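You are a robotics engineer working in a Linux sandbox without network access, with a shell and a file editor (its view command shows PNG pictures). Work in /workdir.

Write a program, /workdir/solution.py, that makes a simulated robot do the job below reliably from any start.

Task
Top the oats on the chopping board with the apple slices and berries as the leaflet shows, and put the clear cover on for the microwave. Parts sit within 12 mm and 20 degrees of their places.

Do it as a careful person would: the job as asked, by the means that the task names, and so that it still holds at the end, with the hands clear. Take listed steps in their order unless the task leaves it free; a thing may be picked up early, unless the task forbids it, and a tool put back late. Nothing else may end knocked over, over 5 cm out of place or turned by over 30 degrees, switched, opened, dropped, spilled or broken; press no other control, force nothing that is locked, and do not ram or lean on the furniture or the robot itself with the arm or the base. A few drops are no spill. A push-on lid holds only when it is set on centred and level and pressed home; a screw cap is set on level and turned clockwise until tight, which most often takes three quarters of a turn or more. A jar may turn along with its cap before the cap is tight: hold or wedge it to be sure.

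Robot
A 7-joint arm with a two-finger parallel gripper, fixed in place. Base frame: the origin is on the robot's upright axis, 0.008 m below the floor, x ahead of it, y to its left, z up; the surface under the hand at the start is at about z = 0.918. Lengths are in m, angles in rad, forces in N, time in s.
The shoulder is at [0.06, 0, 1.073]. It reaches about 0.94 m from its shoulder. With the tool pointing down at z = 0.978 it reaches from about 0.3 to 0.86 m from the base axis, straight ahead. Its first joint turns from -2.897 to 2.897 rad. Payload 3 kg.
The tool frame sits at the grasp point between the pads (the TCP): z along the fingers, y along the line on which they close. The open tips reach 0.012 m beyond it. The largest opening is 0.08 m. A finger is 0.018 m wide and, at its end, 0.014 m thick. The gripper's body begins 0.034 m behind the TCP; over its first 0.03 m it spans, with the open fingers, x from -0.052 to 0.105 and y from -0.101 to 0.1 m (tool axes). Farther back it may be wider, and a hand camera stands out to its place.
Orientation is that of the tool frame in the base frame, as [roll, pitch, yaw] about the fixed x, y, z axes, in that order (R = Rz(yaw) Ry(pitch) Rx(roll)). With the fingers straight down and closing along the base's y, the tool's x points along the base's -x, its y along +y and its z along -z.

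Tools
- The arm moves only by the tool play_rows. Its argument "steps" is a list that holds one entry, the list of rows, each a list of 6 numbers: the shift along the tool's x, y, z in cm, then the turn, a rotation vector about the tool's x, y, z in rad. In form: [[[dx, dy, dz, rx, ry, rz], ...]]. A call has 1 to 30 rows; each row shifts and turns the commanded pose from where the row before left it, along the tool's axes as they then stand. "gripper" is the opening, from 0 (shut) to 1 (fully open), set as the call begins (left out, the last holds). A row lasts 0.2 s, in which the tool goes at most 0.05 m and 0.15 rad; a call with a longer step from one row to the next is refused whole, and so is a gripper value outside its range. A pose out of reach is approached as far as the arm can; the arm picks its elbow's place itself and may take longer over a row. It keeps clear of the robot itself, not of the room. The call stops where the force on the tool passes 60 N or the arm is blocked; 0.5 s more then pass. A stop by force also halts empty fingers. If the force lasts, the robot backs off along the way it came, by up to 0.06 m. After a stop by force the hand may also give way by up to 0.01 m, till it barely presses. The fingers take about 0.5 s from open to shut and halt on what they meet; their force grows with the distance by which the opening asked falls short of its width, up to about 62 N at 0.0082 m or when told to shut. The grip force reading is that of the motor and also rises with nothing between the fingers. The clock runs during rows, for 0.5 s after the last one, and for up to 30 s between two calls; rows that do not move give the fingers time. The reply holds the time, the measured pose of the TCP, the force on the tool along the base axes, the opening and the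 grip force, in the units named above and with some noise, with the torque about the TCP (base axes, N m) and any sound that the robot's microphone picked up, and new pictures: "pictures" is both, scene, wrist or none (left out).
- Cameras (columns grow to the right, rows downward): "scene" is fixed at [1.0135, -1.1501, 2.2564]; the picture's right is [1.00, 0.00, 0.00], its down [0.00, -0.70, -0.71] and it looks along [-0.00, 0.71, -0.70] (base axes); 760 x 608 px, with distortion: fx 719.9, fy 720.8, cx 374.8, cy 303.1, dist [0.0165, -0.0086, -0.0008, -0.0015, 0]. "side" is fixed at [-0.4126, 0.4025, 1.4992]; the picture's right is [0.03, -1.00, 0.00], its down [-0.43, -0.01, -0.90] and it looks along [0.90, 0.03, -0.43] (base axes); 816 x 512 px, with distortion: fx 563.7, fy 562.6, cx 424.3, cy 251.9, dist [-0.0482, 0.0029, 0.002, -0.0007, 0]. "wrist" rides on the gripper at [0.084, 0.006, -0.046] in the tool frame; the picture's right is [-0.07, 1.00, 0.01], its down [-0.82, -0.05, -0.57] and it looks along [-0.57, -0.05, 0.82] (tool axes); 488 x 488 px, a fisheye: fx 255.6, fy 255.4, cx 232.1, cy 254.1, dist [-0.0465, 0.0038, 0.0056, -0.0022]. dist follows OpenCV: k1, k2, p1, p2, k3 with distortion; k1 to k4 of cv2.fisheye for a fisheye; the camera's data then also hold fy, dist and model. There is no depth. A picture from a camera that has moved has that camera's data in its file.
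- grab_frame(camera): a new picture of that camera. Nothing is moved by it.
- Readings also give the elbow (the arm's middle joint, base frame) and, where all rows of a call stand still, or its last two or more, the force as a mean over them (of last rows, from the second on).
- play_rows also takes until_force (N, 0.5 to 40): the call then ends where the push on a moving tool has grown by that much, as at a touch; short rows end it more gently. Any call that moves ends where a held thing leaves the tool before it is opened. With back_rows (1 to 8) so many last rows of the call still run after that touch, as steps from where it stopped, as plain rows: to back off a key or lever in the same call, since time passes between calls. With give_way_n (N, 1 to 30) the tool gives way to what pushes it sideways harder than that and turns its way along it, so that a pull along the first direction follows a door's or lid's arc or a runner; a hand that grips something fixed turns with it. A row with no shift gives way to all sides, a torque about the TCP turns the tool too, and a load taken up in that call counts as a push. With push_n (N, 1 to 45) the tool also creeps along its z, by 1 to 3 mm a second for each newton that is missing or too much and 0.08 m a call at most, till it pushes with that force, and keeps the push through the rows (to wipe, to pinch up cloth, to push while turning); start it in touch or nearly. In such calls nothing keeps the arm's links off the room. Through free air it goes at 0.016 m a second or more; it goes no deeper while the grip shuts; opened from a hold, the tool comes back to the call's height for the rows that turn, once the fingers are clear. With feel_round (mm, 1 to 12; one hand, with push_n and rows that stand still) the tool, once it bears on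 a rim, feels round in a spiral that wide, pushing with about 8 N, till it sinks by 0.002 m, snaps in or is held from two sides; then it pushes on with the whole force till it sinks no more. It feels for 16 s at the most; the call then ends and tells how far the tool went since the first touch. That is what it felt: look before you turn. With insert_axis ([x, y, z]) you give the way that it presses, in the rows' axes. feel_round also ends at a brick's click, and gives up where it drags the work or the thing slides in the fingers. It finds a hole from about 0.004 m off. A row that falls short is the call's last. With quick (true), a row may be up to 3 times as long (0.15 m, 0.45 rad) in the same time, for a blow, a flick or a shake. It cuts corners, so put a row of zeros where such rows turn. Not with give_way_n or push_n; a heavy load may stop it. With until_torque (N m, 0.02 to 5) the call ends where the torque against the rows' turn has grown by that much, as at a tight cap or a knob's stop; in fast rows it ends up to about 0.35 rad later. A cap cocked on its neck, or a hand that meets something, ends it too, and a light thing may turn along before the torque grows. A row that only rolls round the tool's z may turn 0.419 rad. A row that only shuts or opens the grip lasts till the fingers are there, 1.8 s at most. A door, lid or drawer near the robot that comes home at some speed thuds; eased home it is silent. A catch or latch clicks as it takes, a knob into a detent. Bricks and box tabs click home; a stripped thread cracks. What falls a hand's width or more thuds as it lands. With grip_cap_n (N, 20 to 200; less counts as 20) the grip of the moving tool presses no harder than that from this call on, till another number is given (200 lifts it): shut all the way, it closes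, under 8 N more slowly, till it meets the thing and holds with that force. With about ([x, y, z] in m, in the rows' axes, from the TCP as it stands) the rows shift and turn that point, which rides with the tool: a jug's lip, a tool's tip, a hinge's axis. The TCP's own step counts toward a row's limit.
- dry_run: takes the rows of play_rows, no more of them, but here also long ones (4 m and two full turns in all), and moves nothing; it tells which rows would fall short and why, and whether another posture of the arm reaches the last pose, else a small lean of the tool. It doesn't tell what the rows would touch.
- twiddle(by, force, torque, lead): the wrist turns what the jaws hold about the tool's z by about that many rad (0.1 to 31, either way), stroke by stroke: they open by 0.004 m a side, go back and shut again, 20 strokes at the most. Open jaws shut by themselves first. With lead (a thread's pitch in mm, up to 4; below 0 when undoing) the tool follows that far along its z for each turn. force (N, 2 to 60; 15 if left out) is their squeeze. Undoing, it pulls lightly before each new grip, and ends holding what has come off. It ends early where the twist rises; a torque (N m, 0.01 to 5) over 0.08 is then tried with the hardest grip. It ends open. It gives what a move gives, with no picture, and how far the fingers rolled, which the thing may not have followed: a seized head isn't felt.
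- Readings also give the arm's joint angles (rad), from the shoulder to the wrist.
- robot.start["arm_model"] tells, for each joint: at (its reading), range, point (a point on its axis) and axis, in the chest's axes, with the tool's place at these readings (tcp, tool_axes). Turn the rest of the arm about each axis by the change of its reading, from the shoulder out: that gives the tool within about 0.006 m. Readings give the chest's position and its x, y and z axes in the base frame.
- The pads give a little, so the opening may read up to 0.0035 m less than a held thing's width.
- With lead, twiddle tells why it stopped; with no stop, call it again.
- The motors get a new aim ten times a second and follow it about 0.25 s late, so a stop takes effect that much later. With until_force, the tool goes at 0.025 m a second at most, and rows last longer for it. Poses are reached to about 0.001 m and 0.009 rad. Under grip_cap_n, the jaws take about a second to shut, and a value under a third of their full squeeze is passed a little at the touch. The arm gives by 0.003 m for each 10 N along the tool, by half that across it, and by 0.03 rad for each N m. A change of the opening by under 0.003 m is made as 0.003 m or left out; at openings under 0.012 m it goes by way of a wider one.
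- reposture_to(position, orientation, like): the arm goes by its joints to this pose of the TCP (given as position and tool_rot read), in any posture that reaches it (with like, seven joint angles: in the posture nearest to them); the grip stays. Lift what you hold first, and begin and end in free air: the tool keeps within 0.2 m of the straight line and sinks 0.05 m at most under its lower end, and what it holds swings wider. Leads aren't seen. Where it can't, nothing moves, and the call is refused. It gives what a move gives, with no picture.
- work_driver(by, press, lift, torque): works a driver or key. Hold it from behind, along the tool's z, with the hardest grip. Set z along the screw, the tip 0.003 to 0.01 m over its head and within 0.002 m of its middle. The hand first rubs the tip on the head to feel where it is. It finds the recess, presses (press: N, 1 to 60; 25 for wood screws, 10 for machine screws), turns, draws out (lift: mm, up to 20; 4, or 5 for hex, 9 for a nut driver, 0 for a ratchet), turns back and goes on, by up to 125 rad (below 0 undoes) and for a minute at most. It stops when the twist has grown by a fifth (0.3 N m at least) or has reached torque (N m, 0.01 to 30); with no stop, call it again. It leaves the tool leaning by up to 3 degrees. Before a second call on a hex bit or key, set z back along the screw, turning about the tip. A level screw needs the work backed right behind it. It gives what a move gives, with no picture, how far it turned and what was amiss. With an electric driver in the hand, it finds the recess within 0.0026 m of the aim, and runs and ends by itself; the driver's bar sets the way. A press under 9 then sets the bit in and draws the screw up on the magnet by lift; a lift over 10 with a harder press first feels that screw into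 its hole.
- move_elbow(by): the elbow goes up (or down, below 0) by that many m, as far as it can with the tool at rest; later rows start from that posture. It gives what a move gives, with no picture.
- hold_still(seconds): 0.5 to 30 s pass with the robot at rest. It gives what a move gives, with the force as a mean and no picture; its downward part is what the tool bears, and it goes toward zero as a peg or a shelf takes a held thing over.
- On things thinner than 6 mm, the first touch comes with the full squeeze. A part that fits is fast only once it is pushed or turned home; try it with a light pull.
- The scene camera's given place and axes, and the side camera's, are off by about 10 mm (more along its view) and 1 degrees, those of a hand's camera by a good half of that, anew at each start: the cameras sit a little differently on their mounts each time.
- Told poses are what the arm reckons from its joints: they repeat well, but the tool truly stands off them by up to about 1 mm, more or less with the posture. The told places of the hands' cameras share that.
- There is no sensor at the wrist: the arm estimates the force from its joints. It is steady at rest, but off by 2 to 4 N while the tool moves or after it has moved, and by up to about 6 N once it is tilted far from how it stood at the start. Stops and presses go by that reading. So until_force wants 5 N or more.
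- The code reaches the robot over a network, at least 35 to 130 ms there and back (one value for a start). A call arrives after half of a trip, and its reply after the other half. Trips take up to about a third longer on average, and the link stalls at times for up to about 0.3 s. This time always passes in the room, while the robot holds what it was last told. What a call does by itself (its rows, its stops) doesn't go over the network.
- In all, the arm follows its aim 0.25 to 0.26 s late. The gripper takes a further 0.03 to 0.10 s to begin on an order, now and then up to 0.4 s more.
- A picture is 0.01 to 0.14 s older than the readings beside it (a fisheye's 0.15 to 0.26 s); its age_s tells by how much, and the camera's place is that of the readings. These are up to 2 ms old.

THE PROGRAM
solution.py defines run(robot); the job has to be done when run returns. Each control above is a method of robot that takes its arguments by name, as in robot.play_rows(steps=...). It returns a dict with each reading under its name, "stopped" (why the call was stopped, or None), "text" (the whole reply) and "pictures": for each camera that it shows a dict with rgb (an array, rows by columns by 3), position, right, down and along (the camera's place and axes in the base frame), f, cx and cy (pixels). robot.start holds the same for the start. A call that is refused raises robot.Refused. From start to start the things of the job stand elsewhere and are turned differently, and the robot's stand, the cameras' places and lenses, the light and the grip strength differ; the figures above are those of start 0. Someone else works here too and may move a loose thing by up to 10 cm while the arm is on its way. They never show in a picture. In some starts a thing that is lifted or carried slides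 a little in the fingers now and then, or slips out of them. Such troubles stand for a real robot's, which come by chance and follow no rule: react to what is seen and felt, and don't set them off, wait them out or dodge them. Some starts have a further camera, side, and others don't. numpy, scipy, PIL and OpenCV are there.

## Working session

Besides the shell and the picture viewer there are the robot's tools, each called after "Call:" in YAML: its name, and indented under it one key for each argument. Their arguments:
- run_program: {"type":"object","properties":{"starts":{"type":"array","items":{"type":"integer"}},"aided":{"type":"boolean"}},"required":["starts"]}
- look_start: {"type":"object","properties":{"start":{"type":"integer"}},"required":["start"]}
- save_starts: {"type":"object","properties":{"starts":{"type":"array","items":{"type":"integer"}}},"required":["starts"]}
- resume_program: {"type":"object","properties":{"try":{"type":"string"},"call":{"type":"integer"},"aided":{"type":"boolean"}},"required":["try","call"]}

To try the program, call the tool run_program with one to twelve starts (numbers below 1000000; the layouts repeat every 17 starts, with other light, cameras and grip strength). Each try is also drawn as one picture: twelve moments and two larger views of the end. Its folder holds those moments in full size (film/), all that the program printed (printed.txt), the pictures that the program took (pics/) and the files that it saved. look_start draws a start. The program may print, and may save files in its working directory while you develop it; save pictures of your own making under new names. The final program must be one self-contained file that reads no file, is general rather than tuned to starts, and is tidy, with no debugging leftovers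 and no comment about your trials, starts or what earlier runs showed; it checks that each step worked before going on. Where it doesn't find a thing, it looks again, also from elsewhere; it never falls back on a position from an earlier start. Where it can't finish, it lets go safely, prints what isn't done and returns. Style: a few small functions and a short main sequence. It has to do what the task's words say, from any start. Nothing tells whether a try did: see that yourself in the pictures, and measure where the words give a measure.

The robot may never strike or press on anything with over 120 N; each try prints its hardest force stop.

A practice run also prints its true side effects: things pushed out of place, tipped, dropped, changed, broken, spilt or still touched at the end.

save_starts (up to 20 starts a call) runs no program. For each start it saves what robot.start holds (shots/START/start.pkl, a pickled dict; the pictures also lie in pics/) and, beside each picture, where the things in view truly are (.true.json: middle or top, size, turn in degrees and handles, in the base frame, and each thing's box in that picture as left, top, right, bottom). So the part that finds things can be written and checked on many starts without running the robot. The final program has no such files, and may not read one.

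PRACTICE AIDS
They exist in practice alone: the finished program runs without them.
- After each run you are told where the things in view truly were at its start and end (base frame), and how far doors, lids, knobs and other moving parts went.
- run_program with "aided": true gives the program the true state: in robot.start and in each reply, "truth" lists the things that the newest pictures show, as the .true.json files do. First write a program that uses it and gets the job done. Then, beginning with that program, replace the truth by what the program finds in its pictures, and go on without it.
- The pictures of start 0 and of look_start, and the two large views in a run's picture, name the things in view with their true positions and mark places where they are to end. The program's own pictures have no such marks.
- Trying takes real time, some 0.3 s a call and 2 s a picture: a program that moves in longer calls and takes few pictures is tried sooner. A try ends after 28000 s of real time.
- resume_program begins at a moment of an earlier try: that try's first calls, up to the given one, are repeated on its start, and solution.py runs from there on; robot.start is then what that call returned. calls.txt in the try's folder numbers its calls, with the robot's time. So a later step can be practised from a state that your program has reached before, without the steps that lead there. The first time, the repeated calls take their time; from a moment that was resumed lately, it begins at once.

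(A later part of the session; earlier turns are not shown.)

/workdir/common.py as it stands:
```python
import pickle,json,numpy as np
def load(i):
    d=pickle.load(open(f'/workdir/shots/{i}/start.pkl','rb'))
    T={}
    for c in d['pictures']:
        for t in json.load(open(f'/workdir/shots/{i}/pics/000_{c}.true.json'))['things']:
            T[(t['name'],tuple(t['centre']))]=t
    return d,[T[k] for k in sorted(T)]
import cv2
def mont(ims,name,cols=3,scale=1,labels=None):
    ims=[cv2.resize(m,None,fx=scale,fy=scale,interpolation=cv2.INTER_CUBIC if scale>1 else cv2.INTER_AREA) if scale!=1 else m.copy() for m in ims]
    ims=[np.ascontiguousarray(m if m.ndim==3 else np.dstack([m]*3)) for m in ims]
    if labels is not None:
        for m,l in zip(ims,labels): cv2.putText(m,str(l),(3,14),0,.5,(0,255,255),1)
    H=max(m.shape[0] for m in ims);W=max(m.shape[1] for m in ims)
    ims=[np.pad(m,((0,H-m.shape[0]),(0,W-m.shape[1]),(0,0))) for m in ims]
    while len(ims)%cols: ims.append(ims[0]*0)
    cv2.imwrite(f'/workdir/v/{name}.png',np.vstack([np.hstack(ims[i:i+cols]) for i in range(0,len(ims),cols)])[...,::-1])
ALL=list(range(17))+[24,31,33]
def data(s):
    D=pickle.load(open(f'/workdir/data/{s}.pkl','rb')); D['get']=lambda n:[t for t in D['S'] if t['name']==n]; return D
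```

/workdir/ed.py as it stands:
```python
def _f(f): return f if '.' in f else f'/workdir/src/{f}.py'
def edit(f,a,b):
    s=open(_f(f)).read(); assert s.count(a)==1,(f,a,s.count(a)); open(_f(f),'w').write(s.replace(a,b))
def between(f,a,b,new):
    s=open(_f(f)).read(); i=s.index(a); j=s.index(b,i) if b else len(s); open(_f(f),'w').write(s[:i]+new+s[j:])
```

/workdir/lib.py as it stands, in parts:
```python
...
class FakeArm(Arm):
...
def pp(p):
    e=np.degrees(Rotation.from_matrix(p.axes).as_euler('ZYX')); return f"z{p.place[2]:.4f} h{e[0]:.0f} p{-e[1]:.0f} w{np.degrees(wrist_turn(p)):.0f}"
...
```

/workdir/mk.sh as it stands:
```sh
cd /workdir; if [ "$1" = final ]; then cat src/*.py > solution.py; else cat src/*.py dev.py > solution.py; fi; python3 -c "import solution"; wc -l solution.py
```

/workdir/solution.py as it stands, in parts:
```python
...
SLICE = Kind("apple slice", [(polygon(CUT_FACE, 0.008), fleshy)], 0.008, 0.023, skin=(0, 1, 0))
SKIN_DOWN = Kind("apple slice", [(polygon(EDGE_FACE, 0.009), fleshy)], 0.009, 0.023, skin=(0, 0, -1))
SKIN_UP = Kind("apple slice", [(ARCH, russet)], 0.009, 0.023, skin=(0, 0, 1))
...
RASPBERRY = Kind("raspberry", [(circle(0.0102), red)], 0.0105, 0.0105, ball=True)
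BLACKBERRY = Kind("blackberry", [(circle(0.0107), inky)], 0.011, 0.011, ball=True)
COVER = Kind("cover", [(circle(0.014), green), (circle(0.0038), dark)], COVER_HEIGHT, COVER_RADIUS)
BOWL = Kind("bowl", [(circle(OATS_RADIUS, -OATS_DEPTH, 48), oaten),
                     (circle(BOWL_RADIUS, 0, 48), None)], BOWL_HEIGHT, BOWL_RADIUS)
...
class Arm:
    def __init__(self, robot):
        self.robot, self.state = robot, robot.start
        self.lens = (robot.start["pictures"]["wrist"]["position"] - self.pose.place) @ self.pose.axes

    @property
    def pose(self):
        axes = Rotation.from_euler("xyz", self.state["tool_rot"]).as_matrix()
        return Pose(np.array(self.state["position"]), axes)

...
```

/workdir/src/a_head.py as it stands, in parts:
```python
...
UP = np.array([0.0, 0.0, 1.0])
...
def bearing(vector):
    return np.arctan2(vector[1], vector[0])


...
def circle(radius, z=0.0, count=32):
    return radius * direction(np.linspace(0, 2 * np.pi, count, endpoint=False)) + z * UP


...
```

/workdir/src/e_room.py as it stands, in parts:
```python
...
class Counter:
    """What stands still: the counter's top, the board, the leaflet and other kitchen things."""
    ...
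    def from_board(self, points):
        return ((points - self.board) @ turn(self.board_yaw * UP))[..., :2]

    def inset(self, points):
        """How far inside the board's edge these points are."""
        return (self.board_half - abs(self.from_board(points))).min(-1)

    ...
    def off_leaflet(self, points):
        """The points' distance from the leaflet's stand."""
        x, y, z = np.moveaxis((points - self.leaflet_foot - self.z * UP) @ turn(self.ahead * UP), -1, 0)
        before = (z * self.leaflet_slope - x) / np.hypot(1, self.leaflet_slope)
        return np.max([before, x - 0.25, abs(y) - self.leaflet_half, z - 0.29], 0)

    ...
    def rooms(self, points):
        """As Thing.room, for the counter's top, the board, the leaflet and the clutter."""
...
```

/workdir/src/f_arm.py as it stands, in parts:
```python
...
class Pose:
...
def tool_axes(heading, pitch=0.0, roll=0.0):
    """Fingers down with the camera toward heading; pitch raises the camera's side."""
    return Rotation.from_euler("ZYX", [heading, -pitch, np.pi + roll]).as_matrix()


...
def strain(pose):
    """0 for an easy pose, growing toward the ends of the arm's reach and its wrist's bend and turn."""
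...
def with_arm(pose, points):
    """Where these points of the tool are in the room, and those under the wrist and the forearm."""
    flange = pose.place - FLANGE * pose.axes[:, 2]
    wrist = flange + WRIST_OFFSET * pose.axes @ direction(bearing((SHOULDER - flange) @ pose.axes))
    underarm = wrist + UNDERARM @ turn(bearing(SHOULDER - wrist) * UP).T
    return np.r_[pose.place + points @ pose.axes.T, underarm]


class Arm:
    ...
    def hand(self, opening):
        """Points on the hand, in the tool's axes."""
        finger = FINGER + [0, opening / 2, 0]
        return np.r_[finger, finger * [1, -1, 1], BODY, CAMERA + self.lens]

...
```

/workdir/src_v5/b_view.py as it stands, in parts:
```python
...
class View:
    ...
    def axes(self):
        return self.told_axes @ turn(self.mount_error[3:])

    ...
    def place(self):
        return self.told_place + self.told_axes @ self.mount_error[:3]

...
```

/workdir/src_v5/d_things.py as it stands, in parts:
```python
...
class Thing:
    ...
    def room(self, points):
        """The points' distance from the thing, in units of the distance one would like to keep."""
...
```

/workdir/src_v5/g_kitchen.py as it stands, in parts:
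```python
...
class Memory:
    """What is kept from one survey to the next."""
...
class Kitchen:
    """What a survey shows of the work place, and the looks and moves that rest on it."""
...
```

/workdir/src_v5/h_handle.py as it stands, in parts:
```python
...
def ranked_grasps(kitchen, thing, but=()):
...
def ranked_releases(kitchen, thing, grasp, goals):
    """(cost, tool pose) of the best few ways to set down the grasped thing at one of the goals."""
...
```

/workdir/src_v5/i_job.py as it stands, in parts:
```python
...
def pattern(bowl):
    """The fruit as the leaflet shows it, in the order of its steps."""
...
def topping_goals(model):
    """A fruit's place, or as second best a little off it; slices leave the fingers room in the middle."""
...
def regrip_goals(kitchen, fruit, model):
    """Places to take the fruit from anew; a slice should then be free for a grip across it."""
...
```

Call:
run_program:
  starts: [2001,2002,2003,2004,2005,2006,2007,2008,2009,2010,2011,2012]

```text
start 2001: the program ran to its end; ended at 623 s after 359 calls; force stops 0; side effects: none; picture: runs/041_start2001/film.png
truly, at the start (base frame, m): oat bowl middle [0.55, 0.551, 0.949], turned -143.0 degrees; apple slice middle [0.653, 0.304, 0.909], turned 62.0 degrees; blackberry middle [0.525, 0.366, 0.926], turned -100.0 degrees; apple slice middle [0.685, 0.38, 0.923], turned 109.0 degrees; blackberry middle [0.573, 0.342, 0.926], turned 20.0 degrees; apple slice middle [0.476, 0.462, 0.923], turned -119.0 degrees; blackberry middle [0.51, 0.413, 0.926], turned -55.0 degrees; raspberry middle [0.701, 0.493, 0.926], turned 44.0 degrees; microwave cover middle [0.381, 0.586, 0.948], turned -81.0 degrees; apple middle [0.217, 0.692, 0.933], turned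 -109.0 degrees
truly, at the end (base frame, m): oat bowl middle [0.55, 0.551, 0.949], turned -143.0 degrees; apple slice middle [0.566, 0.59, 0.976], turned 66.0 degrees; blackberry middle [0.523, 0.587, 0.979], turned -62.0 degrees; apple slice middle [0.574, 0.52, 0.976], turned -53.0 degrees; blackberry middle [0.593, 0.557, 0.979], turned -49.0 degrees; apple slice middle [0.509, 0.547, 0.976], turned -173.0 degrees; blackberry middle [0.533, 0.512, 0.979], turned -63.0 degrees; raspberry middle [0.552, 0.548, 0.979], turned -33.0 degrees; microwave cover middle [0.549, 0.548, 1.006], turned -104.0 degrees; chopping board middle [0.512, 0.53, 0.908], turned -41.0 degrees; leaflet middle [0.571, 0.82, 1.034], turned -41.0 degrees; apple middle [0.217, 0.692, 0.933], turned -109.0 degrees
The oats are topped and covered.

start 2002: the program ran to its end; ended at 809 s after 493 calls; force stops 0; side effects: none; picture: runs/041_start2002/film.png
truly, at the start (base frame, m): oat bowl middle [0.456, 0.308, 0.946], turned 38.0 degrees; apple slice middle [0.548, 0.451, 0.925], turned 51.0 degrees; blackberry middle [0.586, 0.258, 0.929], turned -6.0 degrees; apple slice middle [0.612, 0.522, 0.925], turned -71.0 degrees; blackberry middle [0.682, 0.249, 0.929], turned -136.0 degrees; apple slice middle [0.771, 0.275, 0.925], turned 50.0 degrees; blackberry middle [0.636, 0.186, 0.929], turned -150.0 degrees; raspberry middle [0.618, 0.399, 0.928], turned 2.0 degrees; microwave cover middle [0.371, 0.507, 0.95], turned 20.0 degrees; blue-rimmed ramekin middle [0.841, -0.03, 0.935], turned -162.0 degrees
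truly, at the end (base frame, m): oat bowl middle [0.482, 0.366, 0.951], turned 38.0 degrees; apple slice middle [0.523, 0.373, 0.978], turned 10.0 degrees; blackberry middle [0.511, 0.332, 0.982], turned 18.0 degrees; apple slice middle [0.466, 0.328, 0.978], turned -112.0 degrees; blackberry middle [0.439, 0.359, 0.982], turned 173.0 degrees; apple slice middle [0.452, 0.397, 0.978], turned 119.0 degrees; blackberry middle [0.499, 0.407, 0.982], turned -142.0 degrees; raspberry middle [0.483, 0.366, 0.981], turned 2.0 degrees; microwave cover middle [0.482, 0.366, 1.008], turned -2.0 degrees; chopping board middle [0.546, 0.421, 0.911], turned -52.0 degrees; apple middle [0.287, 0.636, 0.937], turned -139.0 degrees; leaflet middle [0.667, 0.697, 1.043], turned -51.0 degrees
truly, parts that move: kitchen scale tare button slides from 0 (shut) to 2 (open) mm: -0 at the start, -0 to -0 on the way, -0 at the end
Looking again: the apple slice was not gripped.
The oats are topped and covered.

start 2003: the program ran to its end; ended at 986 s after 651 calls; force stops 0; side effects: none; picture: runs/041_start2003/film.png
truly, at the start (base frame, m): oat bowl middle [0.474, 0.44, 0.947], turned -32.0 degrees; apple slice middle [0.287, 0.42, 0.909], turned 114.0 degrees; blackberry middle [0.563, 0.56, 0.911], turned -101.0 degrees; apple slice middle [0.627, 0.474, 0.908], turned -39.0 degrees; blackberry middle [0.663, 0.341, 0.911], turned -77.0 degrees; apple slice middle [0.485, 0.26, 0.908], turned 33.0 degrees; blackberry middle [0.468, 0.614, 0.911], turned 60.0 degrees; raspberry middle [0.434, 0.637, 0.911], turned -11.0 degrees; microwave cover middle [0.321, 0.58, 0.946], turned 180.0 degrees; chopping board middle [0.436, 0.474, 0.907],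 turned -40.0 degrees
truly, at the end (base frame, m): oat bowl middle [0.408, 0.429, 0.947], turned -32.0 degrees; apple slice middle [0.428, 0.391, 0.974], turned -62.0 degrees; blackberry middle [0.452, 0.427, 0.977], turned -163.0 degrees; apple slice middle [0.365, 0.43, 0.974], turned 178.0 degrees; blackberry middle [0.387, 0.467, 0.978], turned -82.0 degrees; apple slice middle [0.429, 0.463, 0.974], turned 58.0 degrees; blackberry middle [0.386, 0.39, 0.978], turned 74.0 degrees; raspberry middle [0.41, 0.431, 0.977], turned -22.0 degrees; microwave cover middle [0.408, 0.43, 1.005], turned 149.0 degrees; chopping board middle [0.436, 0.474, 0.907], turned -40.0 degrees; apple middle [0.155, 0.628, 0.933], turned -55.0 degrees; leaflet middle [0.49, 0.767, 1.037], turned -40.0 degrees
truly, parts that move: kitchen scale tare button slides from 0 (shut) to 2 (open) mm: -0 at the start, -0 to -0 on the way, -0 at the end
Looking again: stopped in row 16: the held thing left the tool; the commanded pose is now the measured one.
Looking again: stopped in row 1: the held thing left the tool; the commanded pose is now the measured one.
The oats are topped and covered.

start 2004: the program ran to its end; ended at 640 s after 389 calls; force stops 0; side effects: none; picture: runs/041_start2004/film.png
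truly, at the start (base frame, m): oat bowl middle [0.494, 0.453, 0.96], turned -39.0 degrees; apple slice middle [0.382, 0.396, 0.929], turned 27.0 degrees; blackberry middle [0.632, 0.423, 0.937], turned -135.0 degrees; apple slice middle [0.619, 0.256, 0.934], turned -121.0 degrees; blackberry middle [0.544, 0.244, 0.922], turned 4.0 degrees; apple slice middle [0.584, 0.302, 0.934], turned 92.0 degrees; blackberry middle [0.702, 0.381, 0.937], turned -7.0 degrees; raspberry middle [0.648, 0.532, 0.922], turned -90.0 degrees; microwave cover middle [0.335, 0.588, 0.959], turned 2.0 degrees; chopping board middle [0.491, 0.474, 0.919], turned -39.0 degrees
truly, at the end (base frame, m): oat bowl middle [0.494, 0.453, 0.96], turned -39.0 degrees; apple slice middle [0.508, 0.416, 0.987], turned -69.0 degrees; blackberry middle [0.537, 0.446, 0.99], turned -129.0 degrees; apple slice middle [0.52, 0.485, 0.987], turned 51.0 degrees; blackberry middle [0.478, 0.493, 0.99], turned 40.0 degrees; apple slice middle [0.454, 0.459, 0.987], turned 170.0 degrees; blackberry middle [0.466, 0.418, 0.99], turned -31.0 degrees; raspberry middle [0.49, 0.454, 0.989], turned -4.0 degrees; microwave cover middle [0.494, 0.452, 1.017], turned -6.0 degrees; chopping board middle [0.491, 0.474, 0.919], turned -39.0 degrees; apple middle [0.202, 0.639, 0.944], turned -129.0 degrees; leaflet middle [0.517, 0.758, 1.044], turned -36.0 degrees
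truly, parts that move: kitchen scale tare button slides from 0 (shut) to 2 (open) mm: -0 at the start, -0 to -0 on the way, -0 at the end
Looking again: the apple slice is not where it was seen.
The oats are topped and covered.

start 2005: the program ran to its end; ended at 1335 s after 753 calls; force stops 0; side effects: none; picture: runs/041_start2005/film.png
truly, at the start (base frame, m): oat bowl middle [0.479, 0.231, 0.946], turned -155.0 degrees; apple slice middle [0.417, 0.363, 0.928], turned 38.0 degrees; blackberry middle [0.596, 0.458, 0.932], turned -81.0 degrees; apple slice middle [0.597, 0.52, 0.914], turned 94.0 degrees; blackberry middle [0.526, 0.44, 0.932], turned 28.0 degrees; apple slice middle [0.752, 0.333, 0.915], turned -132.0 degrees; blackberry middle [0.532, 0.592, 0.917], turned 122.0 degrees; raspberry middle [0.62, 0.401, 0.931], turned -82.0 degrees; microwave cover middle [0.358, 0.496, 0.953], turned -83.0 degrees; chopping board middle [0.479, 0.459, 0.913], turned -48.0 degrees; apple middle [0.203, 0.657, 0.939], turned -164.0 degrees
truly, at the end (base frame, m): oat bowl middle [0.449, 0.185, 0.939], turned -154.0 degrees; apple slice middle [0.467, 0.149, 0.967], turned -65.0 degrees; blackberry middle [0.43, 0.224, 0.97], turned -55.0 degrees; apple slice middle [0.408, 0.187, 0.967], turned 176.0 degrees; blackberry middle [0.492, 0.182, 0.97], turned -50.0 degrees; apple slice middle [0.471, 0.219, 0.967], turned -124.0 degrees; blackberry middle [0.424, 0.147, 0.97], turned 133.0 degrees; raspberry middle [0.452, 0.188, 0.969], turned -109.0 degrees; microwave cover middle [0.45, 0.188, 0.997], turned -115.0 degrees; chopping board middle [0.48, 0.46, 0.913], turned -48.0 degrees
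truly, parts that move: kitchen scale tare button slides from 0 (shut) to 2 (open) mm: -0 at the start, -0 to -0 on the way, -0 at the end
Looking again: the blackberry is not where it was seen.
Looking again: the blackberry is not where it was seen.
Looking again: the blackberry is not where it was seen.
Looking again: the blackberry is not where it was seen.
Looking again: the blackberry is not where it was seen.
Looking again: the blackberry is not where it was seen.
The oats are topped and covered.

start 2006: the program ran to its end; ended at 644 s after 400 calls; force stops 0; side effects: none; picture: runs/041_start2006/film.png
truly, at the start (base frame, m): oat bowl middle [0.487, 0.49, 0.967], turned -59.0 degrees; apple slice middle [0.482, 0.647, 0.941], turned 151.0 degrees; blackberry middle [0.537, 0.284, 0.944], turned 176.0 degrees; apple slice middle [0.37, 0.444, 0.941], turned -168.0 degrees; blackberry middle [0.581, 0.562, 0.944], turned -32.0 degrees; apple slice middle [0.532, 0.359, 0.941], turned -96.0 degrees; blackberry middle [0.464, 0.268, 0.929], turned 140.0 degrees; raspberry middle [0.6, 0.413, 0.944], turned -128.0 degrees; microwave cover middle [0.228, 0.563, 0.966], turned 60.0 degrees; chopping board middle [0.415, 0.545, 0.926], turned -40.0 degrees; apple middle [0.12, 0.707, 0.951], turned -65.0 degrees
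truly, at the end (base frame, m): oat bowl middle [0.46, 0.48, 0.967], turned -59.0 degrees; apple slice middle [0.462, 0.439, 0.994], turned -89.0 degrees; blackberry middle [0.46, 0.524, 0.997], turned -167.0 degrees; apple slice middle [0.425, 0.5, 0.994], turned 151.0 degrees; blackberry middle [0.499, 0.459, 0.997], turned -92.0 degrees; apple slice middle [0.497, 0.502, 0.994], turned 32.0 degrees; blackberry middle [0.423, 0.457, 0.997], turned 96.0 degrees; raspberry middle [0.461, 0.476, 0.997], turned -165.0 degrees; microwave cover middle [0.46, 0.48, 1.024], turned 31.0 degrees; chopping board middle [0.415, 0.545, 0.926], turned -40.0 degrees; apple middle [0.12, 0.707, 0.951], turned -65.0 degrees; leaflet middle [0.469, 0.837, 1.049], turned -40.0 degrees
truly, parts that move: kitchen scale tare button slides from 0 (shut) to 2 (open) mm: -0 at the start, -0 to -0 on the way, -0 at the end
The oats are topped and covered.

start 2007: the program ran to its end; ended at 565 s after 351 calls; force stops 0; side effects: none; picture: runs/041_start2007/film.png
truly, at the start (base frame, m): oat bowl middle [0.54, 0.387, 0.95], turned -39.0 degrees; apple slice middle [0.64, 0.166, 0.924], turned -111.0 degrees; blackberry middle [0.775, 0.331, 0.927], turned -97.0 degrees; apple slice middle [0.507, 0.271, 0.924], turned -127.0 degrees; blackberry middle [0.665, 0.152, 0.912], turned -166.0 degrees; apple slice middle [0.625, 0.316, 0.924], turned 115.0 degrees; blackberry middle [0.755, 0.287, 0.927], turned -112.0 degrees; raspberry middle [0.437, 0.31, 0.927], turned 46.0 degrees; microwave cover middle [0.419, 0.505, 0.949], turned 52.0 degrees; chopping board middle [0.524, 0.4, 0.909], turned -39.0 degrees
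truly, at the end (base frame, m): oat bowl middle [0.54, 0.387, 0.95], turned -39.0 degrees; apple slice middle [0.565, 0.42, 0.977], turned 51.0 degrees; blackberry middle [0.512, 0.353, 0.98], turned -76.0 degrees; apple slice middle [0.499, 0.394, 0.977], turned 170.0 degrees; blackberry middle [0.583, 0.381, 0.98], turned -129.0 degrees; apple slice middle [0.554, 0.349, 0.977], turned -69.0 degrees; blackberry middle [0.525, 0.428, 0.98], turned -77.0 degrees; raspberry middle [0.541, 0.384, 0.98], turned 104.0 degrees; microwave cover middle [0.542, 0.384, 1.007], turned 42.0 degrees; chopping board middle [0.524, 0.4, 0.909], turned -39.0 degrees; leaflet middle [0.557, 0.712, 1.033], turned -40.0 degrees; apple middle [0.224, 0.554, 0.934], turned -82.0 degrees; spoon middle [0.811, 0.491, 0.909], turned -108.0 degrees
The oats are topped and covered.

start 2008: the program ran to its end; ended at 699 s after 444 calls; force stops 0; side effects: none; picture: runs/041_start2008/film.png
truly, at the start (base frame, m): oat bowl middle [0.612, 0.434, 0.966], turned -36.0 degrees; apple slice middle [0.806, 0.36, 0.94], turned 42.0 degrees; blackberry middle [0.615, 0.212, 0.93], turned 139.0 degrees; apple slice middle [0.444, 0.369, 0.929], turned 101.0 degrees; blackberry middle [0.769, 0.418, 0.944], turned -177.0 degrees; apple slice middle [0.523, 0.341, 0.94], turned -23.0 degrees; blackberry middle [0.773, 0.264, 0.944], turned -2.0 degrees; raspberry middle [0.679, 0.231, 0.943], turned -109.0 degrees; microwave cover middle [0.446, 0.545, 0.965], turned 151.0 degrees; apple middle [0.299, 0.58, 0.952], turned -111.0 degrees
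truly, at the end (base frame, m): oat bowl middle [0.612, 0.434, 0.966], turned -36.0 degrees; apple slice middle [0.571, 0.438, 0.993], turned 174.0 degrees; blackberry middle [0.595, 0.473, 0.996], turned -166.0 degrees; apple slice middle [0.628, 0.397, 0.993], turned -66.0 degrees; blackberry middle [0.655, 0.429, 0.997], turned 146.0 degrees; apple slice middle [0.637, 0.467, 0.993], turned 54.0 degrees; blackberry middle [0.586, 0.397, 0.997], turned -8.0 degrees; raspberry middle [0.612, 0.429, 0.996], turned -77.0 degrees; microwave cover middle [0.611, 0.436, 1.024], turned 145.0 degrees; chopping board middle [0.593, 0.431, 0.926], turned -42.0 degrees; apple middle [0.299, 0.58, 0.952], turned -111.0 degrees; leaflet middle [0.643, 0.725, 1.059], turned -45.0 degrees
truly, parts that move: kitchen scale tare button slides from 0 (shut) to 2 (open) mm: -0 at the start, -0 to -0 on the way, -0 at the end
The oats are topped and covered.

start 2009: the program ran to its end; ended at 786 s after 447 calls; force stops 0; side effects: none; picture: runs/041_start2009/film.png
truly, at the start (base frame, m): oat bowl middle [0.489, 0.322, 0.947], turned -50.0 degrees; apple slice middle [0.76, 0.314, 0.921], turned -87.0 degrees; blackberry middle [0.557, 0.391, 0.924], turned 112.0 degrees; apple slice middle [0.55, 0.569, 0.921], turned -13.0 degrees; blackberry middle [0.692, 0.326, 0.924], turned -16.0 degrees; apple slice middle [0.663, 0.462, 0.921], turned 162.0 degrees; blackberry middle [0.714, 0.364, 0.924], turned 122.0 degrees; raspberry middle [0.668, 0.35, 0.924], turned 89.0 degrees; microwave cover middle [0.41, 0.546, 0.946], turned -166.0 degrees
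truly, at the end (base frame, m): oat bowl middle [0.462, 0.397, 0.947], turned -54.0 degrees; apple slice middle [0.466, 0.356, 0.974], turned -82.0 degrees; blackberry middle [0.502, 0.379, 0.977], turned 88.0 degrees; apple slice middle [0.425, 0.413, 0.974], turned 157.0 degrees; blackberry middle [0.456, 0.44, 0.977], turned 7.0 degrees; apple slice middle [0.495, 0.421, 0.974], turned 36.0 degrees; blackberry middle [0.426, 0.37, 0.977], turned 99.0 degrees; raspberry middle [0.461, 0.393, 0.977], turned 102.0 degrees; microwave cover middle [0.462, 0.397, 1.004], turned 166.0 degrees; apple middle [0.295, 0.655, 0.933], turned -175.0 degrees; chopping board middle [0.536, 0.436, 0.907], turned -50.0 degrees; leaflet middle [0.648, 0.716, 1.036], turned -51.0 degrees
truly, parts that move: kitchen scale tare button slides from 0 (shut) to 2 (open) mm: -0 at the start, -0 to -0 on the way, -0 at the end
Looking again: the raspberry was not gripped.
The oats are topped and covered.

start 2010: the program ran to its end; ended at 708 s after 415 calls; force stops 0; side effects: none; picture: runs/041_start2010/film.png
truly, at the start (base frame, m): oat bowl middle [0.51, 0.396, 0.967], turned -34.0 degrees; apple slice middle [0.535, 0.188, 0.942], turned 4.0 degrees; blackberry middle [0.614, 0.214, 0.945], turned -84.0 degrees; apple slice middle [0.387, 0.383, 0.942], turned -72.0 degrees; blackberry middle [0.409, 0.288, 0.931], turned -154.0 degrees; apple slice middle [0.673, 0.309, 0.942], turned 59.0 degrees; blackberry middle [0.544, 0.212, 0.945], turned 16.0 degrees; raspberry middle [0.679, 0.22, 0.944], turned 78.0 degrees; microwave cover middle [0.375, 0.53, 0.967], turned -155.0 degrees; apple middle [0.243, 0.622, 0.953], turned -142.0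 degrees; pot holder middle [0.176, 0.785, 0.923], its own corners [[0.035, 0.811, 0.924], [0.133, 0.651, 0.923], [0.31, 0.76, 0.923], [0.212, 0.919, 0.924]], 100% lying open
truly, at the end (base frame, m): oat bowl middle [0.51, 0.396, 0.967], turned -34.0 degrees; apple slice middle [0.531, 0.429, 0.995], turned 57.0 degrees; blackberry middle [0.487, 0.358, 0.998], turned -87.0 degrees; apple slice middle [0.529, 0.36, 0.995], turned -63.0 degrees; blackberry middle [0.554, 0.393, 0.997], turned 127.0 degrees; apple slice middle [0.469, 0.398, 0.995], turned 176.0 degrees; blackberry middle [0.491, 0.436, 0.998], turned 57.0 degrees; raspberry middle [0.512, 0.392, 0.997], turned 111.0 degrees; microwave cover middle [0.509, 0.397, 1.025], turned -159.0 degrees; chopping board middle [0.505, 0.404, 0.927], turned -52.0 degrees; leaflet middle [0.618, 0.664, 1.059], turned -53.0 degrees; apple middle [0.243, 0.622, 0.953], turned -142.0 degrees
truly, parts that move: kitchen scale tare button slides from 0 (shut) to 2 (open) mm: -0 at the start, -0 to -0 on the way, -0 at the end
The oats are topped and covered.

start 2011: the program ran to its end; ended at 652 s after 414 calls; force stops 0; side effects: none; picture: runs/041_start2011/film.png
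truly, at the start (base frame, m): oat bowl middle [0.645, 0.342, 0.966], turned -42.0 degrees; apple slice middle [0.453, 0.387, 0.94], turned 20.0 degrees; blackberry middle [0.814, 0.346, 0.929], turned -131.0 degrees; apple slice middle [0.689, 0.092, 0.926], turned 16.0 degrees; blackberry middle [0.68, 0.447, 0.944], turned -173.0 degrees; apple slice middle [0.667, 0.201, 0.94], turned 173.0 degrees; blackberry middle [0.759, 0.18, 0.944], turned 161.0 degrees; raspberry middle [0.672, 0.143, 0.943], turned 124.0 degrees; microwave cover middle [0.511, 0.495, 0.965], turned 135.0 degrees
truly, at the end (base frame, m): oat bowl middle [0.558, 0.332, 0.966], turned -42.0 degrees; apple slice middle [0.57, 0.293, 0.993], turned -73.0 degrees; blackberry middle [0.528, 0.299, 0.997], turned -127.0 degrees; apple slice middle [0.585, 0.364, 0.993], turned 48.0 degrees; blackberry middle [0.6, 0.323, 0.997], turned 160.0 degrees; apple slice middle [0.518, 0.341, 0.993], turned 168.0 degrees; blackberry middle [0.544, 0.374, 0.997], turned -151.0 degrees; raspberry middle [0.56, 0.336, 0.996], turned 120.0 degrees; microwave cover middle [0.557, 0.335, 1.024], turned 119.0 degrees; apple middle [0.372, 0.565, 0.951], turned -116.0 degrees; chopping board middle [0.619, 0.37, 0.925], turned -50.0 degrees; leaflet middle [0.726, 0.606, 1.045], turned -49.0 degrees
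truly, parts that move: kitchen scale tare button slides from 0 (shut) to 2 (open) mm: -0 at the start, -0 to -0 on the way, -0 at the end
The oats are topped and covered.

start 2012: the program ran to its end; ended at 3538 s after 2121 calls; force stops 0; side effects: none; picture: runs/041_start2012/film.png
truly, at the start (base frame, m): oat bowl middle [0.489, 0.421, 0.956], turned -37.0 degrees; apple slice middle [0.61, 0.264, 0.931], turned 77.0 degrees; blackberry middle [0.547, 0.195, 0.921], turned -77.0 degrees; apple slice middle [0.686, 0.426, 0.918], turned -65.0 degrees; blackberry middle [0.378, 0.363, 0.921], turned 115.0 degrees; apple slice middle [0.533, 0.528, 0.931], turned -67.0 degrees; blackberry middle [0.335, 0.399, 0.921], turned -137.0 degrees; raspberry middle [0.749, 0.325, 0.92], turned 30.0 degrees; microwave cover middle [0.361, 0.541, 0.956], turned -35.0 degrees; apple middle [0.207, 0.616, 0.942], turned -124.0 degrees
truly, at the end (base frame, m): oat bowl middle [0.526, 0.367, 0.956], turned -37.0 degrees; apple slice middle [0.55, 0.398, 0.984], turned 53.0 degrees; blackberry middle [0.547, 0.195, 0.921], turned -77.0 degrees; apple slice middle [0.668, 0.369, 0.931], turned -91.0 degrees; blackberry middle [0.378, 0.363, 0.921], turned 115.0 degrees; apple slice middle [0.533, 0.528, 0.931], turned -67.0 degrees; blackberry middle [0.335, 0.399, 0.921], turned -137.0 degrees; raspberry middle [0.749, 0.325, 0.92], turned 30.0 degrees; microwave cover middle [0.361, 0.541, 0.956], turned -35.0 degrees; chopping board middle [0.474, 0.445, 0.916], turned -43.0 degrees; leaflet middle [0.516, 0.738, 1.035], turned -43.0 degrees; spoon middle [0.742, 0.541, 0.918], turned -86.0 degrees; apple middle [0.207, 0.616, 0.942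], turned -124.0 degrees; quarter-cup measure middle [0.836, 0.302, 0.921], turned 11.0 degrees
Looking again: the fruit does not stay in place.
Looking again: the fruit does not stay in place.
Looking again: the fruit does not stay in place.
Looking again: the fruit does not stay in place.
Looking again: the fruit does not stay in place.
Looking again: the fruit does not stay in place.
Looking again: the fruit does not stay in place.
Looking again: the fruit does not stay in place.
Looking again: the fruit does not stay in place.
Looking again: the fruit does not stay in place.
Looking again: the fruit does not stay in place.
Looking again: the fruit does not stay in place.
Looking again: the fruit does not stay in place.
Looking again: the fruit does not stay in place.
Looking again: the fruit does not stay in place.
Not in place: apple slice, apple slice, raspberry, blackberry, blackberry, blackberry, cover.
```

View /workdir/runs/041_start2012/film.png

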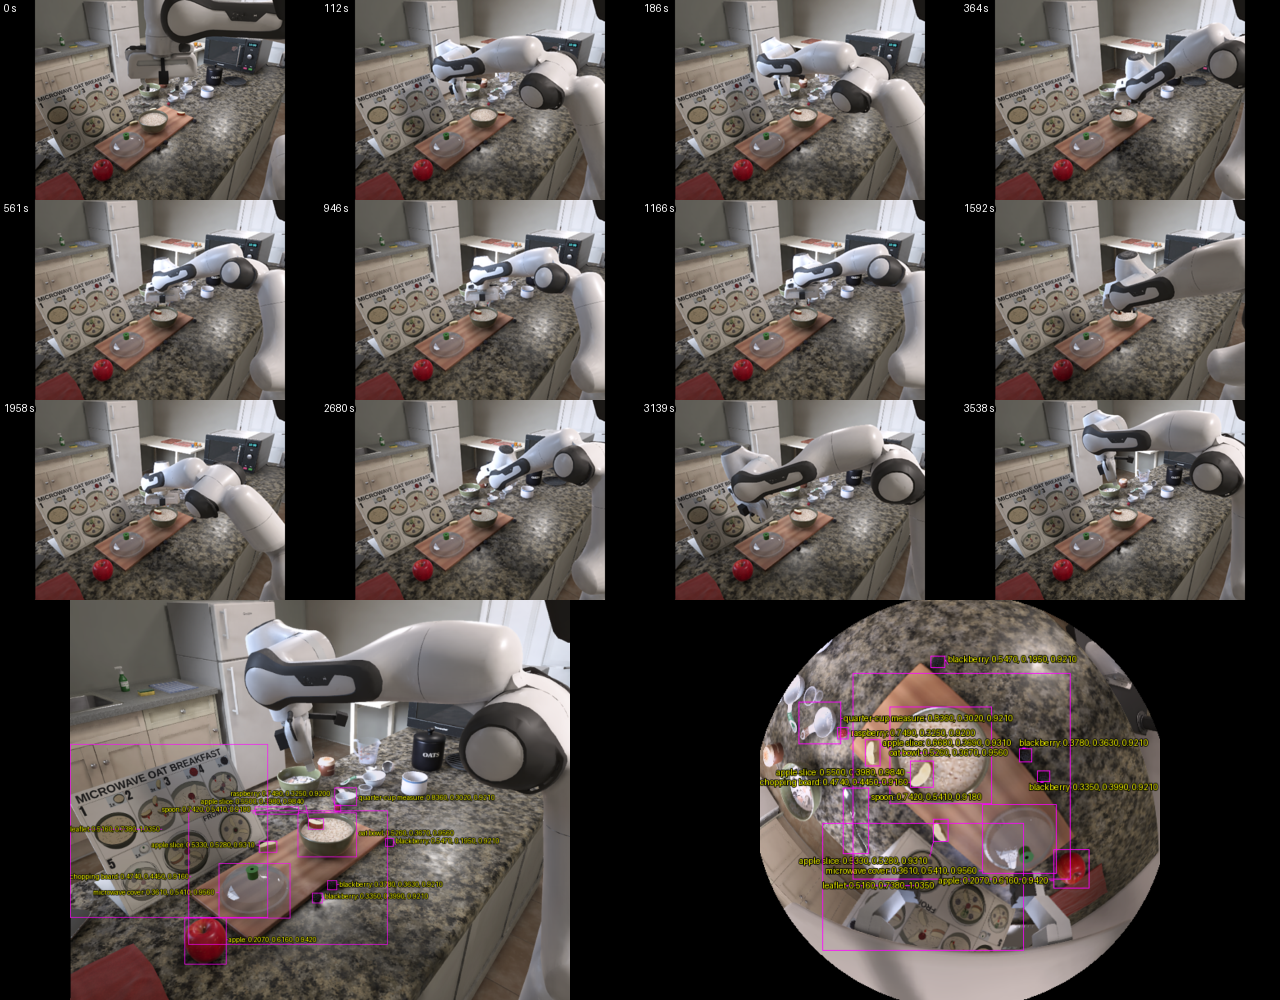

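```bash
cd /workdir; cp solution.py final_v1.py.txt; ls runs/041_start2012 runs/041_start2012/pics | head -20; ls runs/041_start2012/pics | wc -l; ls runs/041_start2005/pics | wc -l; cat runs/041_start2012/pics/$(ls runs/041_start2012/pics | grep json | sed -n 50p)
```

```text
runs/041_start2012:
calls.txt
film
film.png
pics
printed.txt
solution.py

runs/041_start2012/pics:
000_scene.json
000_scene.png
000_side.json
000_side.png
000_wrist.json
000_wrist.png
002_wrist.json
002_wrist.png
005_wrist.json
005_wrist.png
007_wrist.json
1094
470
{"position": [0.6547, 0.3148, 1.0983], "right": [0.0392, -0.9987, -0.0354], "down": [-0.9304, -0.0494, 0.3632], "along": [-0.3644, 0.0187, -0.931], "f": 236.9, "cx": 245.5, "cy": 245.5, "fy": 236.7, "dist": [-0.0267, -0.0076, 0.0036, -0.0025], "model": "fisheye", "age_s": 0.181}
```

```bash
cd /workdir; sh mk.sh; echo "MOST_SURVEYS, MOST_MOVES = 1, 4" >> solution.py; ls runs/041_start2012/pics | grep png | grep "^3[0-3][0-9]_" | tr '\n' ' '; python3 - <<'E'
import json,glob,numpy as np
for f in sorted(glob.glob('/workdir/runs/041_start2012/pics/*_wrist.json'),key=lambda f:int(f.split('/')[-1].split('_')[0]))[30:110]:
    d=json.load(open(f))
    if d['position'][2]<1.09: print(f.split('/')[-1][:4],d['position'],np.round(d['along'],1),end=' | ')
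E
```

```text
1548 solution.py
301_wrist.png 305_wrist.png 310_wrist.png 317_wrist.png 335_wrist.png 339_wrist.png 108_ [0.489, 0.3084, 1.0144] [ 0.5  0.6 -0.6] | 128_ [0.7113, 0.3771, 1.0835] [-0.2  0.3 -0.9] | 132_ [0.7148, 0.4712, 1.0824] [-0.3 -0.2 -0.9] | 138_ [0.6312, 0.426, 1.0839] [-0.6 -0.3 -0.8] | 143_ [0.7466, 0.4923, 1.0548] [-0.5 -0.4 -0.8] | 189_ [0.7581, 0.3743, 1.0705] [-0.6  0.  -0.8] | 234_ [0.7732, 0.3713, 1.0556] [-0.7  0.  -0.7] | 275_ [0.7579, 0.3755, 1.0699] [-0.6  0.  -0.8] | 317_ [0.7583, 0.3751, 1.0698] [-0.6  0.  -0.8] | 358_ [0.7585, 0.3719, 1.0703] [-0.6  0.  -0.8] | 398_ [0.7572, 0.3751, 1.07] [-0.6  0.  -0.8] | 437_ [0.7573, 0.373, 1.0712] [-0.6  0.  -0.8] | 482_ [0.7589, 0.3717, 1.0705] [-0.6  0.  -0.8] | 522_ [0.7731, 0.3587, 1.055] [-0.7  0.1 -0.7] | 566_ [0.7738, 0.3723, 1.0559] [-0.7  0.  -0.7] | 
```

Call:
resume_program:
  try: "041_start2012"
  call: 301
  aided: true

```text
start 2012: the program ran to its end; ended at 469 s after 2 calls; force stops 0; side effects: none; picture: runs/042_start2012/film.png
truly, at the start (base frame, m): oat bowl middle [0.489, 0.421, 0.956], turned -37.0 degrees; apple slice middle [0.61, 0.264, 0.931], turned 77.0 degrees; blackberry middle [0.547, 0.195, 0.921], turned -77.0 degrees; apple slice middle [0.686, 0.426, 0.918], turned -65.0 degrees; blackberry middle [0.378, 0.363, 0.921], turned 115.0 degrees; apple slice middle [0.533, 0.528, 0.931], turned -67.0 degrees; blackberry middle [0.335, 0.399, 0.921], turned -137.0 degrees; raspberry middle [0.749, 0.325, 0.92], turned 30.0 degrees; microwave cover middle [0.361, 0.541, 0.956], turned -35.0 degrees; apple middle [0.207, 0.616, 0.942], turned -124.0 degrees
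truly, at the end (base frame, m): oat bowl middle [0.526, 0.367, 0.956], turned -37.0 degrees; apple slice middle [0.55, 0.398, 0.984], turned 53.0 degrees; blackberry middle [0.547, 0.195, 0.921], turned -77.0 degrees; apple slice middle [0.669, 0.369, 0.931], turned -91.0 degrees; blackberry middle [0.378, 0.363, 0.921], turned 115.0 degrees; apple slice middle [0.533, 0.528, 0.931], turned -67.0 degrees; blackberry middle [0.335, 0.399, 0.921], turned -137.0 degrees; raspberry middle [0.749, 0.325, 0.92], turned 30.0 degrees; microwave cover middle [0.361, 0.541, 0.956], turned -35.0 degrees; chopping board middle [0.474, 0.445, 0.916], turned -43.0 degrees; spoon middle [0.742, 0.541, 0.918], turned -86.0 degrees; leaflet middle [0.516, 0.738, 1.035], turned -43.0 degrees; quarter-cup measure middle [0.836, 0.302, 0.921], turned 11.0 degrees; apple middle [0.207, 0.616, 0.942], turned -124.0 degrees; small plastic cup middle [0.839, 0.224, 0.928], turned -153.0 degrees; breakfast bowl middle [0.89, 0.446, 0.943], turned -124.0 degrees
KeyError: 'wrist'
```

```bash
cd /workdir; python3 - <<'E'
from ed import *
edit('f_arm','''        self.lens = (robot.start["pictures"]["wrist"]["position"] - self.pose.place) @ self.pose.axes
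''','''        picture = robot.grab_frame(camera="wrist")["pictures"]["wrist"]
        self.lens = (picture["position"] - self.pose.place) @ self.pose.axes
''')
E
sh mk.sh; cat >> solution.py <<'E'
MOST_SURVEYS, MOST_MOVES = 1, 3
_serve=serve
def serve(k,step):
    _T['k']=_T.get('k',0)+1
    t=lambda x:dict(vars(x),kind=[SLICE,SKIN_DOWN,SKIN_UP,RASPBERRY,BLACKBERRY,BOWL,COVER].index(x.kind))
    pickle.dump(dict(counter=vars(k.counter),things=[t(x) for x in k.things],lens=k.arm.lens,step=step),open(f'k{_T["k"]}.pkl','wb'))
    _serve(k,step)
E
```

```text
1549 solution.py
```

Call:
resume_program:
  try: "041_start2012"
  call: 301
  aided: true

```text
start 2012: the program ran to its end; ended at 715 s after 152 calls; force stops 0; side effects: none; picture: runs/043_start2012/film.png
truly, at the start (base frame, m): oat bowl middle [0.489, 0.421, 0.956], turned -37.0 degrees; apple slice middle [0.61, 0.264, 0.931], turned 77.0 degrees; blackberry middle [0.547, 0.195, 0.921], turned -77.0 degrees; apple slice middle [0.686, 0.426, 0.918], turned -65.0 degrees; blackberry middle [0.378, 0.363, 0.921], turned 115.0 degrees; apple slice middle [0.533, 0.528, 0.931], turned -67.0 degrees; blackberry middle [0.335, 0.399, 0.921], turned -137.0 degrees; raspberry middle [0.749, 0.325, 0.92], turned 30.0 degrees; microwave cover middle [0.361, 0.541, 0.956], turned -35.0 degrees; apple middle [0.207, 0.616, 0.942], turned -124.0 degrees
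truly, at the end (base frame, m): oat bowl middle [0.526, 0.367, 0.956], turned -37.0 degrees; apple slice middle [0.55, 0.398, 0.984], turned 53.0 degrees; blackberry middle [0.547, 0.195, 0.921], turned -77.0 degrees; apple slice middle [0.667, 0.368, 0.931], turned -91.0 degrees; blackberry middle [0.378, 0.363, 0.921], turned 115.0 degrees; apple slice middle [0.533, 0.528, 0.931], turned -67.0 degrees; blackberry middle [0.335, 0.399, 0.921], turned -137.0 degrees; raspberry middle [0.749, 0.325, 0.92], turned 30.0 degrees; microwave cover middle [0.361, 0.541, 0.956], turned -35.0 degrees; chopping board middle [0.474, 0.445, 0.916], turned -43.0 degrees; apple middle [0.207, 0.616, 0.942], turned -124.0 degrees; leaflet middle [0.516, 0.738, 1.035], turned -43.0 degrees
Looking again: the fruit does not stay in place. / Not in place: apple slice, apple slice, raspberry, blackberry, blackberry, blackberry, cover.
```

```bash
cd /workdir; grep -v "^  m\|glance" runs/043_start2012/log.txt | cut -c1-240
```

```text
SURVEY 38 0.9097 47 
   bowl [0.5264 0.3659 0.9907] y323 l0 q0.79 
   cover [0.3607 0.5394 0.9897] y0 l0 q0.81 
   apple [0.5509 0.398  0.9847] y52 l0 q0.94 
   raspb [0.7491 0.3245 0.9202] y0 l0 q0.80 
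   apple [0.5328 0.5271 0.9317] y292 l0 q0.96 
   apple [0.6681 0.3682 0.9317] y269 l0 q0.94 
   black [0.5478 0.1947 0.9207] y0 l0 q0.98 
   black [0.3364 0.4006 0.9207] y0 l0 q0.94 
   black [0.3791 0.3637 0.9207] y0 l0 q0.94

PLAN 45 t 565.4 apple slice [0.6649 0.3682 0.9387] h-1 p-0 r0 w148 wd0.046 sl0.013 c0.03 -> [0.6638 0.3685 0.9397] h-0 p-0 r0 w149
  g59.0>58.9@0.2
  down [-0.3  0.2 -0.1] [2.1, -0.1, -0.6]  g0.0>44.5@17.1  down [-0.2 -0.4  0.4] [1.3, 1.3, 0.1]  g53.0>53.2@0.1  g0.0>0.0@19.9  g53.0>53.6@0.1
PLAN 80 t 616.7 apple slice [0.665  0.3681 0.9387] h6 p-9 r0 w155 wd0.046 sl0.013 c0.10 -> [0.6644 0.3685 0.9397] h-0 p-9 r0 w149
  g59.0>59.3@0.1
  down [-0.3  0.2  0.3] [1.6, 0.5, 0.3]  g0.0>44.5@17.2  down [-0.1  0.3 -0.1] [1.6, 0.0, -1.1]  g53.0>53.6@0.1  g0.0>0.0@22.1  g53.0>53.6@0.0
PLAN 122 t 672.8 apple slice [0.664  0.3681 0.9387] h0 p-0 r0 w149 wd0.046 sl0.013 c0.05 -> [0.6638 0.3685 0.9397] h-0 p-0 r0 w149
  g59.0>59.3@0.1
  down [ 0.2  0.4 -0.6] [1.1, -0.2, -1.1]  g0.0>44.5@17.0  down [ 0.1 -0.5 -0. ] [1.7, 1.8, -0.3]  g53.0>53.6@0.1  g0.0>0.0@26.4  g53.0>52.8@0.1
Not in place: apple slice, apple slice, raspberry, blackberry, blackberry, blackberry, cover.
```

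```bash
cd /workdir; export OMP_NUM_THREADS=1 OPENBLAS_NUM_THREADS=1; cat > t41.py <<'E'
from lib import *
def state(f):
    S=pickle.load(open(f,'rb')); KS=[SLICE,SKIN_DOWN,SKIN_UP,RASPBERRY,BLACKBERRY,BOWL,COVER]
    k=Kitchen.__new__(Kitchen); k.arm=FakeArm(); k.arm.lens=S['lens']; k.held=None; k.load=np.zeros((0,3)); k.memory=Memory([]); k.carried=[]
    k.counter=Counter.__new__(Counter); vars(k.counter).update(S['counter'])
    k.bowl,k.cover,*k.fruit=[Thing(**dict(t,kind=KS[t['kind']])) for t in S['things']]
    return k,S['step']
if __name__=='__main__':
    k,step=state('runs/043_start2012/k1.pkl'); print('lens',k.arm.lens,'step',step)
    f=[x for x in k.fruit if abs(x.place[0]-.668)<.01][0]; m=pattern(k.bowl)[step]
    G=ranked_grasps(k,f); A=[g for g in G if g.width<.02]; print(len(G),len(A),sorted({pp(g.pose)[8:] for g in A}))
    for each in (f,m):
      for h in (0,np.pi):
        for pitch in (-.3,0,.3):
            p=Pose(each.place+.007*UP,each.axes@tool_axes(h,pitch)); P=with_arm(p,k.arm.hand(.028))[None]
            print(pp(p),'strain',round(strain(p),2),round(strain(p.hover),2),np.round([x.min() for x in k.counter.rooms(P)+[x.room(P) for x in k.things if x is not f]],1)[:8])
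    R=[(round(g.cost+r[0][0],2),pp(g.pose),g.width,pp(r[0][1])) for g in G[::5] for r in [ranked_releases(k,f,g,topping_goals(m))] if r]; print(len(R),sorted(R)[:3])
    print([(round(g.cost,2),g.place.round(2)[:2].tolist(),round(np.degrees(bearing(g.axes[:,0])))) for g in sorted(regrip_goals(k,f,m),key=lambda g:g.cost)[:14]])
    c=k.counter; im=np.dstack([np.clip(c.clutter*3000,0,255),(c.inset(c.cells)>0)*80,(c.off_leaflet(c.cells)<0)*150]).astype(np.uint8)
    for t in k.things: cv2.circle(im,tuple(((c.from_board(t.place)+c.HALF)/c.CELL).astype(int)),int(t.kind.radius/c.CELL),(255,255,255),1)
    mont([im[::-1]],'map',1,1.5)
E
python3 t41.py
```

```text
lens [ 0.093 -0.005 -0.046] step 1
470 0 []
z0.9387 h-91 p-17 w58 strain 0.0 0.0 [ 7.4  0.4  7.6  1.  -2.1 18.7  3.3  7.1]
z0.9387 h-91 p-0 w58 strain 0.0 0.0 [ 8.5  1.5  5.7  1.  -1.5 15.5  0.1  9.2]
z0.9387 h-91 p17 w58 strain 0.0 0.05 [ 7.4  0.4  3.6  1.  -1.8 12.   0.2 10.4]
z0.9387 h89 p-17 w-122 strain inf inf [ 7.4  0.4  3.6  1.  -1.8 12.   0.2 10.4]
z0.9387 h89 p-0 w-122 strain inf inf [ 8.5  1.5  4.2  1.  -1.5 15.5  0.1  9.2]
z0.9387 h89 p17 w-122 strain inf inf [ 7.4  0.4  4.9  1.  -2.1 18.7  3.3  7.1]
z0.9917 h173 p-17 w-48 strain 0.0 0.0 [33.9 26.9  9.4  1.   0.4  6.8 11.5 50. ]
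z0.9917 h173 p-0 w-48 strain 0.0 0.0 [35.  28.   8.7  1.   0.9  7.9 11.  46.3]
z0.9917 h173 p17 w-48 strain 0.0 0.0 [33.9 26.9  7.8  1.   0.4  9.1  8.3 42.7]
z0.9917 h-7 p-17 w132 strain 0.0 0.0 [33.9 26.9  7.8  1.   0.4  9.1  5.4 29.3]
z0.9917 h-7 p-0 w132 strain 0.0 0.0 [35.  28.   8.7  1.   0.9  7.9 11.  35.8]
z0.9917 h-7 p17 w132 strain 0.0 0.0 [33.9 26.9  9.4  1.   0.4  6.8 11.5 42.7]
0 []
[(np.float64(1.21), [0.67, 0.37], 0), (np.float64(1.21), [0.67, 0.37], 180), (np.float64(3.21), [0.67, 0.37], 45), (np.float64(3.21), [0.67, 0.37], 90), (np.float64(3.21), [0.67, 0.37], 135), (np.float64(3.21), [0.67, 0.37], -135), (np.float64(3.21), [0.67, 0.37], -90), (np.float64(3.21), [0.67, 0.37], -45), (np.float64(3.48), [0.65, 0.32], 0), (np.float64(3.48), [0.65, 0.32], 45), (np.float64(3.48), [0.65, 0.32], 90), (np.float64(3.48), [0.65, 0.32], 135), (np.float64(3.48), [0.65, 0.32], 180), (np.float64(3.48), [0.65, 0.32], -135)]
```

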